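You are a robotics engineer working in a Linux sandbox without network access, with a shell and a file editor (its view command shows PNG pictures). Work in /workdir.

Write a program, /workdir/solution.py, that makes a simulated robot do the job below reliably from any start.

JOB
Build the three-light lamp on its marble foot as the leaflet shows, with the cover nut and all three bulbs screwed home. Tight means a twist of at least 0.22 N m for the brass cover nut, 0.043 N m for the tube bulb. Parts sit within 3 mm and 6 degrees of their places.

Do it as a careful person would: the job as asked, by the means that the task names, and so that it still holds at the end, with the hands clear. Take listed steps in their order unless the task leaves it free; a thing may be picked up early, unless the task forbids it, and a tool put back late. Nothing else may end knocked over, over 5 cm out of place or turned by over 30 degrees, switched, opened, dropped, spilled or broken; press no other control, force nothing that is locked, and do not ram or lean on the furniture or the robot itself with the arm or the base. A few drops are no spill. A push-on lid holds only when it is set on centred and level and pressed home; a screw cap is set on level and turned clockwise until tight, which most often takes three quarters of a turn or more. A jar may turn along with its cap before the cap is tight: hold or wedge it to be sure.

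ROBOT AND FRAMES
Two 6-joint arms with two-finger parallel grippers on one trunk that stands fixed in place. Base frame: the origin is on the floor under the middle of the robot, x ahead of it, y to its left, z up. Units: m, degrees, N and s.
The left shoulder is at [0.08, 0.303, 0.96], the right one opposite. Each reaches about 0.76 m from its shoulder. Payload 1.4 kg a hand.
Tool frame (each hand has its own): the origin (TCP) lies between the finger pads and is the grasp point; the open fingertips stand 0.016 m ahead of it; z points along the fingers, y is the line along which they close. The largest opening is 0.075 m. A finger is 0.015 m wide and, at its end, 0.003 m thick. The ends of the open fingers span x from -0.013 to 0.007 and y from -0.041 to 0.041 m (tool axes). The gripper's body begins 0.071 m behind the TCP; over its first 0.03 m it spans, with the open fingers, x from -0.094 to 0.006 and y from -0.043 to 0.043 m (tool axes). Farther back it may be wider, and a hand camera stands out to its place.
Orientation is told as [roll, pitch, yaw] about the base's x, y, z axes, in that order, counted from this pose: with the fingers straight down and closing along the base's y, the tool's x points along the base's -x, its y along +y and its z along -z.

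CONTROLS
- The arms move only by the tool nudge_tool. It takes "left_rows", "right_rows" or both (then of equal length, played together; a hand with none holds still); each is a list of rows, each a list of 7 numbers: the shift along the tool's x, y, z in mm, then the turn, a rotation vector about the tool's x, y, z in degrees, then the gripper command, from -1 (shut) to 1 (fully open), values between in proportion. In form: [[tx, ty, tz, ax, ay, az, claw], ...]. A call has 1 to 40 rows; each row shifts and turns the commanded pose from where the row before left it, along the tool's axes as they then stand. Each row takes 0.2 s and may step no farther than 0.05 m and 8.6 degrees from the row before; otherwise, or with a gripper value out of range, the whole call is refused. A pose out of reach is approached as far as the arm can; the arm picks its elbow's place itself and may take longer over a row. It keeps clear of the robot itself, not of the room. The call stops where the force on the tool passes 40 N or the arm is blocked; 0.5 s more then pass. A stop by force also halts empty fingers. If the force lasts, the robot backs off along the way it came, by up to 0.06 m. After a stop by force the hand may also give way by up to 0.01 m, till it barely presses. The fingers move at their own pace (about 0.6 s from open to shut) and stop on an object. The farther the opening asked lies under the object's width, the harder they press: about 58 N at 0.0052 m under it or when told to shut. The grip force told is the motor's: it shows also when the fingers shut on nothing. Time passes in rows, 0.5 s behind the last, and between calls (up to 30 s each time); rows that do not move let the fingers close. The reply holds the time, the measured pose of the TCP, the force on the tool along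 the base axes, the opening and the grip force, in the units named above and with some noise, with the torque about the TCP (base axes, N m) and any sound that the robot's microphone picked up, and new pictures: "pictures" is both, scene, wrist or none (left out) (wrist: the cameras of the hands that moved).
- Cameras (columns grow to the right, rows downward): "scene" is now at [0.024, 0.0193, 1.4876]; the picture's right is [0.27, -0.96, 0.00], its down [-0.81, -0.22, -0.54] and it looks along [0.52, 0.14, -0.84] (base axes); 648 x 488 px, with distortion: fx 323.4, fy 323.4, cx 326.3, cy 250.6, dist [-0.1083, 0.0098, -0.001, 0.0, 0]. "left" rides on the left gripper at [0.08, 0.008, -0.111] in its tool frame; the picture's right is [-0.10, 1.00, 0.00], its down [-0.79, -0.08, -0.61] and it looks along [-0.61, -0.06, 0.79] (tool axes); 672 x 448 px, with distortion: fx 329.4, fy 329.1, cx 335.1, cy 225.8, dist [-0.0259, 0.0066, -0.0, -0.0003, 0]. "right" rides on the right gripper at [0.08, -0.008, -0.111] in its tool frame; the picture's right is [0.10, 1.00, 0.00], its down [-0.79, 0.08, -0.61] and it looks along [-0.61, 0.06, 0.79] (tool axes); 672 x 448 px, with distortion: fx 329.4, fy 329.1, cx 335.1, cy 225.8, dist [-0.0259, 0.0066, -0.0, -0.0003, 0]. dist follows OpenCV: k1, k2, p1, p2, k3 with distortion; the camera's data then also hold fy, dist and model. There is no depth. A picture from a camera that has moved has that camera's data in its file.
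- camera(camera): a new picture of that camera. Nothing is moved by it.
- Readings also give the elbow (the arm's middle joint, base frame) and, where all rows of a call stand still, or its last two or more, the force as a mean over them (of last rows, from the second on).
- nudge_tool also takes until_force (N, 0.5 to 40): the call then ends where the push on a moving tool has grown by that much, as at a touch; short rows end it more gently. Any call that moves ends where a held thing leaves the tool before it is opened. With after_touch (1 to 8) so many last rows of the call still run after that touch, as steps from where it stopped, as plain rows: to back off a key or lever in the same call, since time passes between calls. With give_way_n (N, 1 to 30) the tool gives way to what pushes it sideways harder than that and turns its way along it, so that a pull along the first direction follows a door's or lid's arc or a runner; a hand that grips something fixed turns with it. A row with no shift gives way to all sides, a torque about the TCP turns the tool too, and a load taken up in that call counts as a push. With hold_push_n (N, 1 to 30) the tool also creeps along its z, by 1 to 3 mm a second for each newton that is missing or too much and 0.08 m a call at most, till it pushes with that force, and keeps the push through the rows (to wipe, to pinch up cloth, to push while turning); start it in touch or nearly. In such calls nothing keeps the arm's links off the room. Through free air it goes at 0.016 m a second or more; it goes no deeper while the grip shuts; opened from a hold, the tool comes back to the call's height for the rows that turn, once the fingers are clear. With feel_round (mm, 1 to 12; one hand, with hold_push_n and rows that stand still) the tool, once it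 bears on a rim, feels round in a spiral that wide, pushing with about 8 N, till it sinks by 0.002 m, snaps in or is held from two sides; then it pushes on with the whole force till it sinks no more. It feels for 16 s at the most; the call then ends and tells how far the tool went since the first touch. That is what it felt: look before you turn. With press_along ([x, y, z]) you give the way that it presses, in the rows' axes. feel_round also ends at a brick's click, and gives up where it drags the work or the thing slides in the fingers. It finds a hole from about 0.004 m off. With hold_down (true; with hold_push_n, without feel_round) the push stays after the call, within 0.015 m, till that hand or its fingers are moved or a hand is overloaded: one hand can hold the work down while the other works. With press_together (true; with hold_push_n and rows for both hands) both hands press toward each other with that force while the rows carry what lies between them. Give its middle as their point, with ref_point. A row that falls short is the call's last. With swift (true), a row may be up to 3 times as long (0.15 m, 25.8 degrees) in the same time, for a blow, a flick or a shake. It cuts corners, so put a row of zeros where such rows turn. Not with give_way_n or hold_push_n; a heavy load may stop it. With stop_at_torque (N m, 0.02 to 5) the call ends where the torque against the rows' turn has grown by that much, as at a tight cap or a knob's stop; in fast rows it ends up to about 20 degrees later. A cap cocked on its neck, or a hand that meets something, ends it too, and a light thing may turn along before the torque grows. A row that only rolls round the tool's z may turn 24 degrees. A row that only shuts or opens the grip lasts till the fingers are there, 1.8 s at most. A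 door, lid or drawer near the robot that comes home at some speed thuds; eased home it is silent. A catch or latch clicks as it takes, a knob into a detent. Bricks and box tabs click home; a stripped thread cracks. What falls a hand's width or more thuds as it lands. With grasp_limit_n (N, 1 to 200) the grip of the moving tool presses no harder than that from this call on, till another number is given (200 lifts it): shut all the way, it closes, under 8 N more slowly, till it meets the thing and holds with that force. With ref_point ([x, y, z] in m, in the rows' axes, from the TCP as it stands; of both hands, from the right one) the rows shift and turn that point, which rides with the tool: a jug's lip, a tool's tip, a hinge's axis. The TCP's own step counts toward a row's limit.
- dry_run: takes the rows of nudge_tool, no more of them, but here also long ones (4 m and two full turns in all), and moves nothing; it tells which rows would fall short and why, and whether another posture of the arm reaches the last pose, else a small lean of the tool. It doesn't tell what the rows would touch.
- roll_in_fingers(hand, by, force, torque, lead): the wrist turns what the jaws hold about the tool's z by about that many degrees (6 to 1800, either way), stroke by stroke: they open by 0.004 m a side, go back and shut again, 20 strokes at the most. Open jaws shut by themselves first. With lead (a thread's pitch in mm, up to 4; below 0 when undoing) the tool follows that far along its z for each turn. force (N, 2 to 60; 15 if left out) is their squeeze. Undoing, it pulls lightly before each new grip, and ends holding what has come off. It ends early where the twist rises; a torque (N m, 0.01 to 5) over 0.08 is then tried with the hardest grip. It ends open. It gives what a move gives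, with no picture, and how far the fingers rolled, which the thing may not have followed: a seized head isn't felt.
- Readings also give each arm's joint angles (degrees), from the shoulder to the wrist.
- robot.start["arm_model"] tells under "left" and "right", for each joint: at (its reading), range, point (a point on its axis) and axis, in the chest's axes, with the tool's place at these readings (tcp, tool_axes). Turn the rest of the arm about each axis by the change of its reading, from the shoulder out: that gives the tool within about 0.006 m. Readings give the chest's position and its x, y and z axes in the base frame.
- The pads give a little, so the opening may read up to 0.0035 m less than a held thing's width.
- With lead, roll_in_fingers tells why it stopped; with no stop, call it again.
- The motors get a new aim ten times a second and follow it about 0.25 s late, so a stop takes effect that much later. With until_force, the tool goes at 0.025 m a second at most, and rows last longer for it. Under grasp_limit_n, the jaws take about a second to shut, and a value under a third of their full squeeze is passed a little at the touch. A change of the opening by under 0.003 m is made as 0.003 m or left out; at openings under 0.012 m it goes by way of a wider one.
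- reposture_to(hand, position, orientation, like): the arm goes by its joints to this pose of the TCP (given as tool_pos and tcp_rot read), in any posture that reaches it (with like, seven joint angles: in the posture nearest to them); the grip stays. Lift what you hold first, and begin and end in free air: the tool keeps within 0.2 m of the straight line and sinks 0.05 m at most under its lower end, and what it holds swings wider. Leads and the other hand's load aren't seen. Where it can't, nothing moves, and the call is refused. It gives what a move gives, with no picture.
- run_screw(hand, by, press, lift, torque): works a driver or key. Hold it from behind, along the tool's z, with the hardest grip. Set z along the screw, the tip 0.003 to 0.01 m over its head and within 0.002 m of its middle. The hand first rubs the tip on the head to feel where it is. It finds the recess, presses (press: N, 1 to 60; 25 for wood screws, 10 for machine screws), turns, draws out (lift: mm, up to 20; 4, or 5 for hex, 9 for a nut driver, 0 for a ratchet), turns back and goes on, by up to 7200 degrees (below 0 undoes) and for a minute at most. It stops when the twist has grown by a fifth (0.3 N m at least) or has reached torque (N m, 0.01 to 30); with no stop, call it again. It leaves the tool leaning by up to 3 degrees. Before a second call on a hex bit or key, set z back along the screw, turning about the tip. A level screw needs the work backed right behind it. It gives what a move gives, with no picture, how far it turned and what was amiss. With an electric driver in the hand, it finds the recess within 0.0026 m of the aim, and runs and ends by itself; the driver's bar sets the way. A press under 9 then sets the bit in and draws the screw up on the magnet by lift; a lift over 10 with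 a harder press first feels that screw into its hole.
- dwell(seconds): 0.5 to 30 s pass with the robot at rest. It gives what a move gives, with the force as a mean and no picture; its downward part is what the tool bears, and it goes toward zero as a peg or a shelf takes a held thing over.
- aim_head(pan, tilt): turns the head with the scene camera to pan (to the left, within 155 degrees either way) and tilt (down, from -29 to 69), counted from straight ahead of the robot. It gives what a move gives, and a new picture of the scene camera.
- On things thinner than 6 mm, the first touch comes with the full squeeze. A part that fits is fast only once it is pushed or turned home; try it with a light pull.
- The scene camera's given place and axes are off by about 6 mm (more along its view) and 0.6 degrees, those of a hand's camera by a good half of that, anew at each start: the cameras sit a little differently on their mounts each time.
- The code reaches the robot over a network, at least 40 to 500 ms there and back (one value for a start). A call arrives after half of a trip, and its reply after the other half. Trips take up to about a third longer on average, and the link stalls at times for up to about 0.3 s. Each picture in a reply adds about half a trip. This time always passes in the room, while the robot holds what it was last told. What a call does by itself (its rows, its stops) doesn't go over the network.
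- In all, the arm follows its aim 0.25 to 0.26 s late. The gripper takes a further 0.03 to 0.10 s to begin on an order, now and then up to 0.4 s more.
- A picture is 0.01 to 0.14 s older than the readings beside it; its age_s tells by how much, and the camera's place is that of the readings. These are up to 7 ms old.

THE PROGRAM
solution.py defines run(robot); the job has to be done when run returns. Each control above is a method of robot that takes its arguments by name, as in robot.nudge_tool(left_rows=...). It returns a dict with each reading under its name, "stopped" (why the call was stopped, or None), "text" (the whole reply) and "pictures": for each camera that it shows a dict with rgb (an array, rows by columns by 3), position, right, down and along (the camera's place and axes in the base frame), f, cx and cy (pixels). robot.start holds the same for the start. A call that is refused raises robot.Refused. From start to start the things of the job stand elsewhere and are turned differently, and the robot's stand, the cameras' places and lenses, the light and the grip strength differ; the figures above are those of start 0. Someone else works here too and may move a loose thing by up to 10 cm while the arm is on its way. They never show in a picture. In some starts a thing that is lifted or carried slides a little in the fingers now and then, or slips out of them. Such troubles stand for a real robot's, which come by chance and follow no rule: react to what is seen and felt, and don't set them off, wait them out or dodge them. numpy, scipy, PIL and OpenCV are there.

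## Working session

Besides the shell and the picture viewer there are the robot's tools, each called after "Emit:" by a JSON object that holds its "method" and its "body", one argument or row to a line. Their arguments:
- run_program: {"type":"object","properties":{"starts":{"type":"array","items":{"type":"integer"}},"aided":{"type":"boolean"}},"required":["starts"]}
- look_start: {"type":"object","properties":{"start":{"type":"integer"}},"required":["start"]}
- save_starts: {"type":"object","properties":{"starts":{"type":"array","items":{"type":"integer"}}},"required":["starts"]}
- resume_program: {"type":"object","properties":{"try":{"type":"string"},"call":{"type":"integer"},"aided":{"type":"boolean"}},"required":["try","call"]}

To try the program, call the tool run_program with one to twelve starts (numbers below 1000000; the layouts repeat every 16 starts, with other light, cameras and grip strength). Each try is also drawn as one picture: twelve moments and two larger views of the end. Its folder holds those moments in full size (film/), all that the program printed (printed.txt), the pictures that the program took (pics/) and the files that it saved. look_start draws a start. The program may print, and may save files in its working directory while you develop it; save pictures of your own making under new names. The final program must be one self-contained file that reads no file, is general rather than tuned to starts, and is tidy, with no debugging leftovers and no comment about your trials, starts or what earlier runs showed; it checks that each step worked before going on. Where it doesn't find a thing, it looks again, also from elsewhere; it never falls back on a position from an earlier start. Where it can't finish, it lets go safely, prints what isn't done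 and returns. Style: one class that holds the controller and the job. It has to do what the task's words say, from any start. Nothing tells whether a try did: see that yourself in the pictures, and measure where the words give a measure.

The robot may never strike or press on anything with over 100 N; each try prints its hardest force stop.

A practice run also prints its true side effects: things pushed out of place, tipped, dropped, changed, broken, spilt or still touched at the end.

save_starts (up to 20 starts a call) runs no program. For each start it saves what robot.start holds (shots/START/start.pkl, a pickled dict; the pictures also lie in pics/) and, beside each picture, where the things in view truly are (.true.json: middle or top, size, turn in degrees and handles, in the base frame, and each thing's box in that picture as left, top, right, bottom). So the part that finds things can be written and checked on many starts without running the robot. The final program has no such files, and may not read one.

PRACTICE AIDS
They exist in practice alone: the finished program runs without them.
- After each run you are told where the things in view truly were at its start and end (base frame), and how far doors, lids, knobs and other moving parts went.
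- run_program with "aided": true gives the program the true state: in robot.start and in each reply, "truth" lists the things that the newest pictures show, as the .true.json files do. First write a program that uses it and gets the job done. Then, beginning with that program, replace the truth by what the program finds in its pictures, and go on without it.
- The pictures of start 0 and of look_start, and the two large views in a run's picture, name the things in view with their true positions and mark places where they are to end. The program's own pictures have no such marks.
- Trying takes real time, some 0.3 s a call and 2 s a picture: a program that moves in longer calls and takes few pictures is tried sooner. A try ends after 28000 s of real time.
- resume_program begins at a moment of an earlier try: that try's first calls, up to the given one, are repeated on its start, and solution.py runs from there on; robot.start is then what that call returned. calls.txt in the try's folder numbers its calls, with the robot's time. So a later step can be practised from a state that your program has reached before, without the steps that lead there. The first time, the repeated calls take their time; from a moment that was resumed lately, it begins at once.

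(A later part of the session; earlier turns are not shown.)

```bash
cd /workdir && cat src/b4_plan.py src/c_ctl.py
```

```text
# ---------------------------------------------------------------- holds and the room they need

# height on the thing, its width there, how far ahead of the TCP the pads meet it (mm); whether it is fit to build with
GRIPS = {"foot": [(62, 7.2, 0, 1)], "column": [(55.5, 41.2, 2, 1), (25, 45.6, 3, 0)], "hub": [(12.5, 58, 7, 1)],
         "arm": [(62, 19.3, 0, 1), (13, 28.8, 6, 0)], "nut": [(26, 27.9, 3, 1)], "cup": [(10.6, 51, 9, 1)],
         "sleeve": [(38.5, 37.9, 3, 1), (14, 26.9, 5, 0)], "shade": [(61, 60.3, 9, 1)],
         "bulb": [(42, 24, 3, 1), (34, 24, 7, 0), (23, 24, 7, 0), (6, 13, 7, 0)]}
SQUEEZE = {"foot": 200, "column": 30, "hub": 35, "arm": 45, "nut": 30, "cup": 18, "sleeve": 18, "shade": 14, "bulb": 14}
TILTS = np.r_[-135:-14:15, 0, 8, 15, 22, 30, 37, 45, 52, 60:136:15] * DEG
SPINS = upright(0, 0, 0) @ pose(turn=np.outer(np.arange(36) * 10 * DEG, UP))
BACK = 0.065        # how far the hand draws back from a hold

# balls that fill the hand: x, y, z and radius in mm
FINGER_BALLS = np.array([(x, y, z, r) for xs, y, z, r in [
    ((-2, 5), 1.7, 12, 3), ((-11, -4, 3), 2.7, 3, 4), ((-19, -8, 2), 4, -8, 5.5), ((-29, -14, 0), 7.5, -22, 8),
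    ((-44, -23, -3), 11, -38, 11), ((-68, -48, -28, -6), 14, -56, 14)] for x in xs]) * MM
BODY_BALLS = np.array([(x, y, -86, 26) for x in (-74, -44, -14) for y in (-24, 24)]
                      + [(-44, 0, -125, 40), (-44, 0, -166, 46), (88, 0, -121, 31), (25, 0, -115, 14),
                         (52, 0, -118, 14)]) * MM
FINGER_CORNERS = np.array([(x, y, z) for x, z, ys in [(7, 15, (0, 3)), (-4, 15, (0, 3)), (-17, 0, (6,)), (-80, -53, (25,))]
                           for y in ys]) * MM


def holds_of(kind):
    """The tool poses, in a thing's own frame, at which the hand may hold it."""
    spins = np.arange(3, 36, 6) if kind == "hub" else np.arange(36)
    grip, tilt, spin = (a.ravel() for a in np.meshgrid(np.arange(len(GRIPS[kind])), TILTS, spins, indexing="ij"))
    height, width, lead, fit_ = np.array(GRIPS[kind], float)[grip].T
    T = SPINS[spin] @ tool_pose(np.outer(height * MM, UP), 0 * tilt, tilt) @ pose(np.outer(-lead * MM, UP))
    family = np.unique(np.c_[grip, tilt, spin % {"arm": 36, "hub": 12}.get(kind, 1)], axis=0, return_inverse=True)[1]
    return Record(T=T, width=width * MM, tilt=tilt, family=family, opening=np.minimum(width + 20, 75) * MM,
                  builds=(fit_ > 0) & (tilt >= 0) & (tilt < 46 * DEG))


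HOLDS = {kind: holds_of(kind) for kind in GRIPS}


def both_fingers(points, opening):
    points = points + np.multiply.outer(opening / 2, (0, 1, 0))[..., None, :]
    return np.concatenate([points, points * (1, -1, 1)], -2)


def arm_balls(hand, tools, opening):
    """Middles and radii of balls that fill fingers, hand and forearm at each tool pose."""
    points = forward(hand, inverse(hand, tools)[0])[1]
    fore = points[:, 3, None] + np.linspace(0, 1, 5)[:, None] * (points[:, 2, None] - points[:, 3, None])
    return (np.concatenate([carry(tools, both_fingers(FINGER_BALLS[:, :3], opening)), carry(tools, BODY_BALLS[:, :3]),
                            fore], 1), np.r_[FINGER_BALLS[:, 3], FINGER_BALLS[:, 3], BODY_BALLS[:, 3], [0.05] * 5])


def finger_height(tools, opening):
    return carry(tools, both_fingers(FINGER_CORNERS, opening))[..., 2].min(-1) - TABLE


def gaps(room, middles, radii):
    """How far each set of balls keeps from the points in the room, the other arm and the robot's deck."""
    near = np.minimum(room.tree.query(middles, distance_upper_bound=0.085)[0], 0.085)
    deck = norm(np.maximum(np.abs(middles - (-0.2, 0, 0.83)) - (0.36, 0.42, 0.063), 0))
    near = np.minimum(near, deck)
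    for middle, radius in room.balls:
        near = np.minimum(near, norm(middles - middle) - radius)
    return (near - radii).min(-1)


def hand_gaps(room, hand, tools, opening):
    middles, radii = arm_balls(hand, tools, opening)
    body = 2 * len(FINGER_BALLS)
    return np.minimum(gaps(room, middles, radii), (middles[:, body:, 2] - radii[body:]).min(1) - TABLE)


def crowding(gap):
    """The cost of coming this near to something."""
    return np.where(gap > 1.5 * MM, (np.maximum(12 * MM - gap, 0) / (4.5 * MM)) ** 2, np.inf)


def cheapest(costs, further, most=900):
    """The choice whose known cost and further cost add up least, and that sum. Further costs are found lazily."""
    order, best = np.argsort(costs)[:most], (None, np.inf)
    for first in range(0, len(order), 60):
        batch = order[first:first + 60]
        batch = batch[costs[batch] < best[1]]
        if not len(batch):
            break
        total = costs[batch] + further(batch)
        if total.min() < best[1]:
            best = batch[total.argmin()], total.min()
    return best


# x, y, z in m; heading and tilt in degrees
SURVEY = {
    "left": [(.25, .50, .97, 35, 5), (.33, .60, .97, 10, 15), (.36, .55, .97, -60, 10), (.24, .36, .94, -10, 20),
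             (.38, .36, .96, 55, 10), (.38, .32, .95, -50, 35), (.25, .28, 1.0, -85, 0), (.26, .14, .94, -20, 20),
             (.40, .12, .97, -25, 40), (.36, .06, .96, -100, 15), (.28, .10, .98, 30, 0)],
    "right": [(.26, -.08, .97, 10, 10), (.38, -.04, .96, 80, 20), (.40, -.12, .96, 20, 40), (.36, -.14, .97, -45, 0),
              (.24, -.20, .93, 40, 20), (.26, -.28, 1.0, 85, 0), (.38, -.30, .95, 50, 35), (.24, -.33, .94, 0, 15),
              (.36, -.42, .96, 70, 10), (.30, -.48, .97, 25, 25), (.27, -.42, .98, -10, -5)]}


def station(x, y, z, heading, tilt):
    return tool_pose(np.array([x, y, z]), heading * DEG, tilt * DEG)


def eased(count):
    """Shares of a way that starts and ends gently."""
    share = np.arange(1, count + 1) / count
    return share - 0.4 * np.sin(2 * np.pi * share) / (2 * np.pi)


class Setback(Exception):
    """A step didn't work as planned."""


class LampBuilder:
    """The controller and the job."""

    def __init__(self, robot):
        self.robot, self.reply = robot, robot.start
        self.errors = {hand: np.zeros(len(MOUNT_DOUBT)) for hand in HANDS}
        self.level = np.eye(4)
        self.aim = {hand: self.read_pose(hand) for hand in HANDS}
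        self.claw = {hand: 1.0 for hand in HANDS}
        self.parts = []
        self.dice = np.random.default_rng(0)

    # ------------------------------------------------------------ readings and moves

    def read_pose(self, hand):
        T = pose(self.reply[f"{hand}_tool_pos"])
        T[:3, :3] = Rotation.from_euler("xyz", self.reply[f"{hand}_tcp_rot"], degrees=True).as_matrix()
        return T @ FINGERS_DOWN

    def joints(self, hand):
        return np.delete(self.reply[f"{hand}_joint angles"], 2) * DEG

    def width(self, hand):
        return self.reply[f"{hand}_gripper_width"]

    def force(self, hand):
        return np.array(self.reply.get(f"{hand}_mean force", self.reply[f"{hand}_force"]))

    def correction(self, hand, q):
        return self.level @ corrected(hand, q, self.errors[hand])

    def tool(self, hand):
        """Where the tool truly is."""
        return self.correction(hand, self.joints(hand)) @ self.read_pose(hand)

    def goal(self, hand):
        """Where the tool is truly being pulled to."""
        return self.correction(hand, inverse(hand, self.aim[hand])[0]) @ self.aim[hand]

    def in_motor_terms(self, hand, T):
        q = inverse(hand, inv(self.level) @ T)[0]
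        return inv(self.correction(hand, q - joint_error(hand, q, self.errors[hand]))) @ T

    def play(self, moves, pictures="none", **options):
        """Takes each hand through its poses, one a row. Tells whether they were let through all of them."""
        rows = {hand: [] for hand in moves}
        for hand, poses in moves.items():
            for T in poses:
                target = self.in_motor_terms(hand, T)
                step = inv(self.aim[hand]) @ target
                shift, turn = step[:3, 3] / MM, turn_between(np.eye(4), step)
                count = int(max(norm(shift) / 48, norm(turn) / (8.4 * DEG))) + 1
                rows[hand] += [np.r_[shift @ pose(turn=turn * k / count)[:3, :3] / count, turn / DEG / count,
                                     self.claw[hand]].tolist() for k in range(count)]
                self.aim[hand] = target
        total = max(map(len, rows.values()))
        for hand in rows:
            rows[hand] += [[0.0] * 6 + [self.claw[hand]]] * (total - len(rows[hand]))
        for first in range(0, total, 40):
            self.reply = self.robot.nudge_tool(**{f"{hand}_rows": rows[hand][first:first + 40] for hand in rows},
                                               pictures=pictures if first + 40 >= total else "none", **options)
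            if self.reply["stopped"] or any("out of reach" in key for key in self.reply):
                self.aim.update({hand: self.read_pose(hand) for hand in rows})
                return False
        return True

    def line(self, start, end, step):
        """Poses along a straight move."""
        shift, turn = end[:3, 3] - start[:3, 3], turn_between(start, end)
        count = int(np.ceil(1.4 * max(norm(shift) / step, norm(turn) / (8 * DEG), 0.1)))
        return [shifted(turned(start, s * turn, start[:3, 3]), s * shift) for s in eased(count)]

    def swing(self, hand, start, end):
        """Poses along a move in which all joints turn evenly."""
        a, b = inverse(hand, start)[0], inverse(hand, end)[0]
        way = forward(hand, np.linspace(a, b, 9))[0]
        count = 1.4 * 8 * max(max(norm(B[:3, 3] - A[:3, 3]) / 0.045, norm(turn_between(A, B)) / (8 * DEG))
                              for A, B in zip(way, way[1:]))
        return list(forward(hand, a + eased(int(count) + 1)[:, None] * (b - a))[0])

    def glide(self, hand, *stations, step=0.03, rest=0, **options):
        """Straight moves from station to station."""
        poses = [self.goal(hand)]
        for T in stations:
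            poses += self.line(poses[-1], T, step)
        return self.play({hand: poses[1:] + poses[-1:] * rest}, **options)

    def grip(self, hand, opening, newtons=200, **options):
        self.claw[hand] = float(np.clip(opening / 0.0375 - 1, -1, 1))
        self.play({hand: [self.goal(hand)] * 4}, grasp_limit_n=newtons, **options)
        return self.width(hand)
```

```bash
cd /workdir && cat src/d_look.py src/e_plan.py tmp/p1.py
```

```text
    # ------------------------------------------------------------ looking

    def view(self, hand):
        picture = self.reply["pictures"][hand]
        view = Record(hand=hand, rgb=picture["rgb"], given=camera_pose(picture), dist=np.array(picture["dist"], float),
                      K=np.array([[picture["f"], 0, picture["cx"]], [0, picture["fy"], picture["cy"]], [0, 0, 1]]),
                      q=self.joints(hand), read=self.read_pose(hand), widths={h: self.width(h) for h in HANDS},
                      readings={h: (self.joints(h), self.read_pose(h)) for h in HANDS})
        return prepare(self.placed(view))

    def placed(self, view, T=None):
        """Sets where a view's camera and the hands were."""
        tools = {hand: self.correction(hand, q) @ read for hand, (q, read) in view.readings.items()}
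        tool = tools[view.hand]
        view.T = seated(tool @ inv(view.read) @ view.given, tool, self.errors[view.hand][6:12]) if T is None else T
        view.hands = [shape for hand in HANDS for shape in hand_shapes(tools[hand], view.widths[hand])]
        view.open = 1 - painted(view, view.hands)
        return view

    def look_round(self):
        """Takes both cameras over the empty-handed round of stations."""
        views = []
        for stations in zip(*SURVEY.values()):
            ways = {hand: self.swing(hand, self.goal(hand), station(*s)) for hand, s in zip(SURVEY, stations)}
            self.play({hand: way + way[-1:] * 2 for hand, way in ways.items()}, pictures="wrist")
            views += [self.view(hand) for hand in HANDS]
        return views

    def shapes(self, *but):
        return [(SHAPES[part.kind], part.T) for part in self.parts if not any(part is b for b in but)]

    def missing(self):
        counts = {kind: count - sum(part.kind == kind for part in self.parts) for kind, count in COUNTS.items()}
        return {kind: count for kind, count in counts.items() if count}

    def add_missing(self, views, region, rests):
        things, self.guesses = find_things(views, self.bare, region, self.missing(), self.shapes(), rests)
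        self.parts += [Record(kind=thing.kind, T=thing.T, hand=None, place=None, share=thing.share) for thing in things]

    def refit(self, views, lift):
        for part in self.parts:
            others = self.shapes(part)
            found = locate(best_views(views, SHAPES[part.kind], part.T, 4, others), part.kind, part.T, 2 * MM, others,
                           lift, any_yaw=part.kind == "bulb")
            part.T, part.share = found.T, found.share

    def survey(self):
        """Learns the arms' errors, finds the things, and maps the table."""
        views = self.look_round()
        self.errors = bundle_adjust(views)[0]
        self.map_table(views)

    def map_table(self, views):
        self.bare = {hand: table_hue([view for view in views if view.hand == hand]) for hand in HANDS}
        self.region = work_region(bare_table(views, self.bare))
        self.add_missing(views, self.region, usual_rests)
        self.refit(views, 3 * MM)
        self.level = levelling(self.parts)
        for view in views:
            self.placed(view, self.level @ view.T)
        for part in self.parts:
            part.T = grounded(part.kind, shifted(part.T, carry(self.level, part.T[:3, 3]) - part.T[:3, 3]))
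        if self.missing():
            self.add_missing(views, self.region, usual_rests)
        self.refit(views, MM)
        covered = np.any([footprint(*thing) for thing in self.shapes()], 0)
        top = bare_table(views, self.bare)
        free = top | (distance_to(covered) < 0.012)
        holes = ndimage.label(~free)[0]
        self.free = free | (np.bincount(holes.ravel()) < 100)[holes]
        self.clutter = clutter(self.free, top)

    # ------------------------------------------------------------ planning

    def room(self, hand=None, but=(), more=()):
        """What a hand has to keep clear of: things, clutter and, if the hand is named, the other arm."""
        things = self.shapes(*but, *[part for part in self.parts if part.hand and part.hand == hand]) + list(more)
        points = np.vstack([self.clutter] + [carry(T, shape.skin) for shape, T in things])
        balls = []
        if hand:
            middles, radii = arm_balls(OTHER[hand], self.tool(OTHER[hand])[None], self.width(OTHER[hand]))
            balls = list(zip(middles[0], radii + 2 * MM))
        return Record(tree=cKDTree(points, balanced_tree=False), balls=balls)

    def strain(self, hand, tools):
        """The cost of standing near the ends of the joints."""
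        room = inverse(hand, inv(self.level) @ tools, self.errors[hand][:6])[1]
        return np.where(room > 4 * DEG, (np.maximum(18 * DEG - room, 0) / (8 * DEG)) ** 2, np.inf)

    def reach_cost(self, hand, tools, opening, rise):
        """The cost of holding at tool poses, drawing back from them and rising from them."""
        cost = np.full(len(tools), np.inf)
        k = (finger_height(tools, opening) > MM) & (tools[:, 2, 2] < 0.3)
        stations = [tools[k], tools[k] @ pose((0, 0, -BACK)), shifted(tools[k], rise * UP)]
        cost[k] = (np.max([self.strain(hand, T) for T in stations], 0)
                   + ((np.arccos(-tools[k, 2, 2]) - 20 * DEG) / (25 * DEG)) ** 2 + (np.abs(tools[k, 2, 1]) / 0.25) ** 2)
        return cost

    def room_cost(self, hand, tools, opening, rise, room):
        stations = [tools @ pose((0, 0, -share * BACK)) for share in (0, 0.3, 1)]
        stations += [shifted(tools, share * rise * UP) for share in (0.4, 1)]
        return crowding(np.min([hand_gaps(room, hand, T, opening) for T in stations], 0))

    def hold_costs(self, hand, kind, T, rise, room, building=False):
        """The cost of each of a thing's holds where it rests at T."""
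        holds = HOLDS[kind]
        tools = T @ holds.T
        cost = self.reach_cost(hand, tools, holds.opening, rise) + np.where(holds.builds | (not building), 0, np.inf)
        k = np.flatnonzero(cost < 12)
        cost[cost >= 12] = np.inf
        if len(k):
            own = Record(tree=cKDTree(SHAPES[kind].skin), balls=[])
            balls = carry(holds.T[k], np.concatenate([both_fingers(FINGER_BALLS[:, :3], holds.width[k]), np.broadcast_to(
                BODY_BALLS[:, :3], (len(k), len(BODY_BALLS), 3))], 1))
            radii = np.r_[FINGER_BALLS[:, 3], FINGER_BALLS[:, 3], BODY_BALLS[:, 3]]
            cost[k] += np.where((own.tree.query(balls)[0] - radii).min(1) > -3.5 * MM, 0, np.inf)
            cost[k] += self.room_cost(hand, tools[k], holds.opening[k], rise, room)
        return cost

    def free_spots(self, kind, attitude, count, keep_off):
        """Poses, at random, at which a thing could rest on bare table with room round it."""
        shape = SHAPES[kind]
        covered = np.any([footprint(*thing) for thing in keep_off], 0)
        room = np.minimum(distance_to(~self.free) + 5 * MM, distance_to(covered))
        cells = np.argwhere(room > 0.02)
        spots = MAP[tuple(cells[self.dice.integers(len(cells), size=count)].T)]
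        poses = pose(np.c_[spots, 0 * spots[:, 0]], np.outer(self.dice.uniform(0, 2 * np.pi, count), UP))
        poses = poses @ resting(kind, attitude)
        rim = np.round((carry(poses, thinned(shape.corners, 15 * MM))[..., :2] - MAP[0, 0]) / CELL).astype(int)
        gap = room[tuple(np.moveaxis(np.clip(rim, 0, np.array(room.shape) - 1), -1, 0))].min(1)
        return poses, np.where(gap > 0.015, (np.maximum(0.04 - gap, 0) / 0.015) ** 2, np.inf)

    def draw(self, costs, count):
        odds = np.exp((costs.min() - costs) / 1.5)
        return self.dice.choice(len(costs), count, p=odds / odds.sum())

    def plan_relay(self, part, giver, starts, taker, ends, ghosts=(), count=20000):
        """The best way to set a thing down on the table, so that it can be taken on from there."""
        holds = HOLDS[part.kind]
        stands = part.kind != "bulb" and part.T[2, 2] < 0.98
        attitude = np.eye(4) if stands else shifted(part.T, -part.T[:3, 3])
        poses, cost = self.free_spots(part.kind, attitude, count, self.shapes(part) + list(ghosts))
        i, j = self.draw(starts.costs, count), self.draw(ends, count)
        give, take = poses @ starts.T[i], poses @ holds.T[j]
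        cost += starts.costs[i] + ends[j] + 2 * norm(poses[:, :2, 3] - part.T[:2, 3])
        k = np.isfinite(cost)
        cost[k] += (self.reach_cost(giver, give[k], starts.opening[i[k]], BACK)
                    + self.reach_cost(taker, take[k], holds.opening[j[k]], BACK))
        now, later = self.room(but=[part]), self.room(but=[part], more=ghosts)
        k, total = cheapest(cost, lambda k: self.room_cost(giver, give[k], starts.opening[i[k]], BACK, now)
                            + self.room_cost(taker, take[k], holds.opening[j[k]], BACK, later))
        return Record(way="table", hand=giver, cost=total + 4, **{} if k is None else dict(hold=i[k], T=poses[k]))

    def plan_handover(self, part, giver, starts, ends, count=40000):
        """The best way to pass a thing to the other hand in the air."""
        holds, taker, dice = HOLDS[part.kind], OTHER[giver], self.dice
        i, j = self.draw(starts.costs, count), self.draw(ends, count)
        at = dice.uniform((0.22, -0.25, 0.84), (0.46, 0.25, 1.08), (count, 3))
        take = tool_pose(at, dice.uniform(-130, 30, count) * DEG * SIDE[taker], dice.uniform(0, 100, count) * DEG)
        take = take @ pose(turn=np.outer(dice.normal(0, 25 * DEG, count), UP))
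        poses = take @ inv(holds.T)[j]
        give = poses @ starts.T[i]
        cost = starts.costs[i] + ends[j] + 10 * (at[:, 2] - 0.84) + 2 * (1 + take[:, 2, 2]) ** 2
        cost += np.where((give[:, :3, 2] * take[:, :3, 2]).sum(1) < 0.4, 0, np.inf)
        for hand, tools in ((giver, give), (taker, take)):
            for back in (0, BACK):
                k = np.isfinite(cost)
                cost[k] += self.strain(hand, tools[k] @ pose((0, 0, -back))) / 2
        room = self.room(but=[part])

        def further(k):
            arms = [[arm_balls(hand, tools[k] @ pose((0, 0, -back)), opening) for back in (0, 0.02, BACK)]
                    for hand, tools, opening in ((giver, give, starts.opening[i[k]]), (taker, take, holds.opening[j[k]]))]
            apart = np.min([(norm(a[:, :, None] - b[:, None]) - ra[:, None] - rb).min((1, 2))
                            for (a, ra), (b, rb) in [(arms[0][0], arm) for arm in arms[1]]
                            + [(arm, arms[1][0]) for arm in arms[0][1:]]], 0)
            clear = np.min([np.minimum(gaps(room, a, r), (a[..., 2] - r).min(1) - TABLE) for a, r in arms[0] + arms[1]], 0)
            return crowding(apart - 2 * MM) + crowding(clear - 0.012)

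        k, total = cheapest(cost, further)
        return Record(way="air", hand=giver, cost=total + 4,
                      **{} if k is None else dict(hold=i[k], T=poses[k], next_hold=j[k]))

    def start_holds(self, part):
        """For each hand that could take a thing, or has it: the holds to start from."""
        holds, starts = HOLDS[part.kind], {}
        if part.hand:
            return {part.hand: Record(T=part.hold[None], costs=np.zeros(1), opening=holds.opening[[part.hold_index]],
                                      index=np.array([part.hold_index]))}
        room = self.room(but=[part])
        for hand in HANDS:
            costs = self.hold_costs(hand, part.kind, part.T, BACK, room)
            if len(k := np.flatnonzero(np.isfinite(costs))):
                starts[hand] = Record(T=holds.T[k], costs=costs[k], opening=holds.opening[k], index=k)
        return starts

    def plan_move(self, part, targets, rise):
        """The first leg of the best way to bring a thing to one of the target poses."""
        holds, room, starts = HOLDS[part.kind], self.room(but=[part]), self.start_holds(part)
        ends = {}
        for hand in HANDS:
            costs = np.min([self.hold_costs(hand, part.kind, T, rise, room, building=True) for T in targets], 0)
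            best = np.full(holds.family.max() + 1, np.inf)
            np.minimum.at(best, holds.family, costs)
            if np.isfinite(best).any():
                ends[hand] = best[holds.family]
        legs = []
        for hand in starts.keys() & ends.keys():
            costs = starts[hand].costs + ends[hand][starts[hand].index]
            legs.append(Record(way="direct", hand=hand, cost=costs.min(), hold=costs.argmin()))
        if min([leg.cost for leg in legs] + [np.inf]) > 6:
            for giver in starts:
                for taker in ends:
                    if part.kind != "bulb":
                        legs.append(self.plan_relay(part, giver, starts[giver], taker, ends[taker]))
                    if giver != taker and part.T[2, 2] < 0.9:
                        legs.append(self.plan_handover(part, giver, starts[giver], ends[taker]))
        leg = min(legs, key=lambda leg: leg.cost, default=None)
        if leg is None or not np.isfinite(leg.cost):
            raise Setback(f"no way to bring the {part.kind} to its place")
        leg.hold = starts[leg.hand].index[leg.hold]
        return leg

    def plan_route(self, hand, start, end):
        """Stations between which the hand can swing, with what it holds, clear of everything."""
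        room, opening = self.room(hand), self.width(hand)
        load = [carry(inv(part.hold), thinned(SHAPES[part.kind].skin, 0.012)) for part in self.parts if part.hand == hand]

        def gap(tools):
            found = [hand_gaps(room, hand, tools, opening), finger_height(tools, opening)]
            for points in load:
                points = carry(tools, points)
                found += [gaps(room, points, 2 * MM), points[..., 2].min(1) - TABLE]
            return np.min(found, 0)

        ends = inverse(hand, np.array([start, end]))[0]
        end_gaps = gap(np.array([start, end]))
        for margin, count, spread in ((0.028, 40, 0.1), (0.016, 80, 0.14), (0.006, 120, 0.14)):
            stations = forward(hand, ends[0] + self.dice.uniform(-0.3, 1.3, (count, 1)).clip(0, 1) * (ends[1] - ends[0]))[0]
            stations = shifted(stations, self.dice.normal(0, spread / 2, (count, 3)) * (1, 1, 0)
                               + np.outer(self.dice.uniform(0, 1.5 * spread, count), UP))
            stations = stations @ pose(turn=np.outer(self.dice.uniform(0, 3 * spread, count), (0, -1, 0)))
            stations = stations[np.isfinite(self.strain(hand, stations))]
            stations = np.array([start, end, *stations[gap(stations) > margin]] if len(stations) else [start, end])
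            q = inverse(hand, stations)[0]
            lengths = norm((q[:, None] - q) * (0.4, 0.35, 0.3, 0.2, 0.15, 0.08)) + 0.03
            checked = set()
            for _ in range(150):
                before = sparse.csgraph.dijkstra(lengths, indices=1, return_predecessors=True)[1]
                path = [0]
                while path[-1] > 1 or len(path) == 1:
                    path.append(before[path[-1]])
                if path[-1] < 0:
                    break
                for a, b in set(zip(path, path[1:])) - checked:
                    tools = forward(hand, np.linspace(q[a], q[b], int(lengths[a, b] / 0.012) + 2))[0]
                    need = end_gaps[:, None] - 2 * MM + 0.25 * norm(tools[:, :3, 3] - stations[:2, None, :3, 3])
                    if (gap(tools) < np.minimum(need.min(0), margin)).any():
                        lengths[a, b] = lengths[b, a] = 0
                        break
                    checked.add((a, b))
                else:
                    return list(stations[path[1:]])
        raise Setback(f"no free way for the {hand} hand")
import sys;sys.path.insert(0,'/workdir')
from dv import *
b=stated(1);b.clutter=np.array([[5,5,5.]])
def lamp(x,y,yaw):
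    F=upright(x,y,TABLE,yaw);H=F@pose((0,0,.076));A=[H@upright(0,0,0,k*120*DEG)@pose((PIN+EYE,0,.0065)) for k in range(3)]
    return [('foot',[F],.03),('column',[F@pose((0,0,.018))],.1),('hub',[H],.042),('arm',A,.015),('nut',[F@pose((0,0,.0973))],.021),('cup',[a@pose((0,0,.025)) for a in A],.055),('sleeve',[a@pose((0,0,.0276)) for a in A],.0524),('bulb',[a@pose((0,0,.0661)) for a in A],.014),('shade',[a@pose((0,0,.063)) for a in A],.061)]
for x,y,yaw in [(.34,0,60),(.38,0,60),(.42,0,60),(.38,.05,60),(.38,.1,60),(.38,.05,80),(.42,.05,80),(.38,0,80),(.38,0,0),(.34,.05,20),(.45,.1,80)]:
    b.parts=[];o='';t=time.time()
    for k,Ts,rise in lamp(x,y,yaw*DEG):
        new=[Record(kind=k,T=T,hand=None) for T in Ts];b.parts+=new
        if k in('arm','nut','cup','bulb','shade'):
            o+=' '+k[:3]+' '+'|'.join(','.join('%.1f'%b.hold_costs(h,k,p.T,rise+.03,b.room(but=[p]),True).min() for p in new) for h in HANDS)
    print(x,y,yaw,o)
print(time.time()-t)
```

```bash
cd /workdir && sed -i 's/np.arccos(-tools\[k, 2, 2\])/np.arccos(np.minimum(-tools[k, 2, 2], 1))/' src/e_plan.py && grep -n arccos src/e_plan.py && cat tmp/d1.py && cat mont.py && ls runs | tail -30 && cat runs/009_start0/calls.txt | head -30
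```

```text
25:                   + ((np.arccos(np.minimum(-tools[k, 2, 2], 1)) - 20 * DEG) / (25 * DEG)) ** 2 + (np.abs(tools[k, 2, 1]) / 0.25) ** 2)
import sys;sys.path.insert(0,'/workdir')
from dv import *
def topview(b,sc=3):
    im=np.zeros(MAP.shape[:2]+(3,),np.uint8);im[b.region]=(90,40,40);im[b.free]=(70,110,70)
    c=np.round((b.clutter[:,:2]-MAP[0,0])/CELL).astype(int)
    for (i,j),z in sorted(zip(map(tuple,c),b.clutter[:,2]),key=lambda a:a[1]): im[i,j]=(0,int((z-TABLE)*800),200)
    im=cv2.resize(im,None,fx=sc,fy=sc,interpolation=0)
    col=dict(foot=(230,230,230),column=(0,0,220),hub=(0,160,220),arm=(20,20,20),nut=(0,220,220),cup=(0,110,170),sleeve=(200,255,255),shade=(220,80,0),bulb=(255,200,255),block=(120,160,200))
    for p in sorted(b.parts,key=lambda p:p.kind!='block'):
        cv2.fillConvexPoly(im,cv2.convexHull(np.int32(((carry(p.T,SHAPES[p.kind].corners)[:,:2]-MAP[0,0])/CELL+.5)*sc)[:,::-1]),col[p.kind])
    return im[::-1,::-1]
if __name__=='__main__':
  ims=[];cr=[]
  for s in map(int,sys.argv[1:]):
    b,V,X=surveyed(s);t=time.time();b.map_table(V)
    print(s,'t',round(time.time()-t,1),b.missing(),'level',turn_between(np.eye(4),b.level)/DEG,len(b.clutter),' '.join(f"{p.kind[:3]}{p.share:.2f}/{z:.1f}" for p in b.parts if abs(z:=(p.T[2,3]-grounded(p.kind,p.T)[2,3])*1000)>2.5 or p.share<.58))
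    b.robot=None;b.reply={k:v for k,v in b.reply.items() if k!='pictures'};pickle.dump(b.__dict__,open(SURV[s]+'/state.pkl','wb'))
    ims.append(tag(topview(b),s))
    for g in b.parts:
        if g.kind in('bulb','block'): v=best_views(V,SHAPES[g.kind],g.T,1,b.shapes(g))[0];cr.append(draw(v,[(SHAPES[g.kind],g.T)],225,f'{s} {g.share:.2f}',b.shapes(g)))
import sys,cv2,numpy as np
from devlib import load
def montage(ims,cols=3,scale=1.0,out='tmp/a.png'):
    ims=[cv2.resize(i,None,fx=scale,fy=scale,interpolation=cv2.INTER_AREA if scale<1 else cv2.INTER_CUBIC) for i in ims]
    H=max(i.shape[0] for i in ims);W=max(i.shape[1] for i in ims)
    ims=[cv2.copyMakeBorder(i,0,H-i.shape[0],0,W-i.shape[1],0) for i in ims]
    while len(ims)%cols: ims.append(np.zeros_like(ims[0]))
    cv2.imwrite(out,np.vstack([np.hstack(ims[i:i+cols]) for i in range(0,len(ims),cols)]))
def tag(im,t):
    im=np.ascontiguousarray(im).copy(); cv2.putText(im,str(t),(3,16),0,0.55,(0,255,255),2); return im
if __name__=='__main__':
    L=load(sys.argv[1]+'/log.pkl'); a,b=int(sys.argv[2]),int(sys.argv[3]); cols=int(sys.argv[4]); sc=float(sys.argv[5])
    crop=[int(v) for v in sys.argv[6].split(',')] if len(sys.argv)>6 else None
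    ims=[]
    for e in L:
        if a<=e['n']<=b:
            for c,p in (e['r'].get('pictures') or {}).items():
                im=p['rgb'][:,:,::-1]
                if crop and c!='scene': im=im[crop[1]:crop[3],crop[0]:crop[2]]
                elif crop: continue
                ims.append(tag(im if c=='scene' else im[::-1,::-1],f"{e['n']}{c[0]}"))
    montage(ims,cols,sc)
002_start1
003_start0
004_start0
005_start0
006_start0
006_start3
007_start0
008_start0
009_start0
010_start11
010_start14
010_start2
010_start6
010_start7
012_start1
012_start10
012_start12
012_start13
012_start15
012_start3
012_start4
012_start5
012_start8
012_start9
1 3.1 s nudge_tool
2 6.9 s nudge_tool
3 10.8 s nudge_tool
4 14.8 s nudge_tool
5 19.3 s nudge_tool
6 24.6 s nudge_tool
7 27.8 s nudge_tool
8 31.7 s nudge_tool
9 35.5 s nudge_tool
10 39.8 s nudge_tool
11 46.0 s nudge_tool
12 46.3 s dry_run
13 47.8 s reposture_to
14 48.9 s nudge_tool
15 50.0 s nudge_tool
16 51.0 s nudge_tool
17 52.1 s nudge_tool
18 53.2 s nudge_tool
19 54.2 s nudge_tool
20 55.3 s nudge_tool
21 56.4 s nudge_tool
22 57.4 s nudge_tool
23 58.5 s nudge_tool
24 59.5 s nudge_tool
25 60.6 s nudge_tool
26 61.6 s nudge_tool
27 62.7 s nudge_tool
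28 63.8 s nudge_tool
29 64.8 s nudge_tool
30 65.9 s nudge_tool
```

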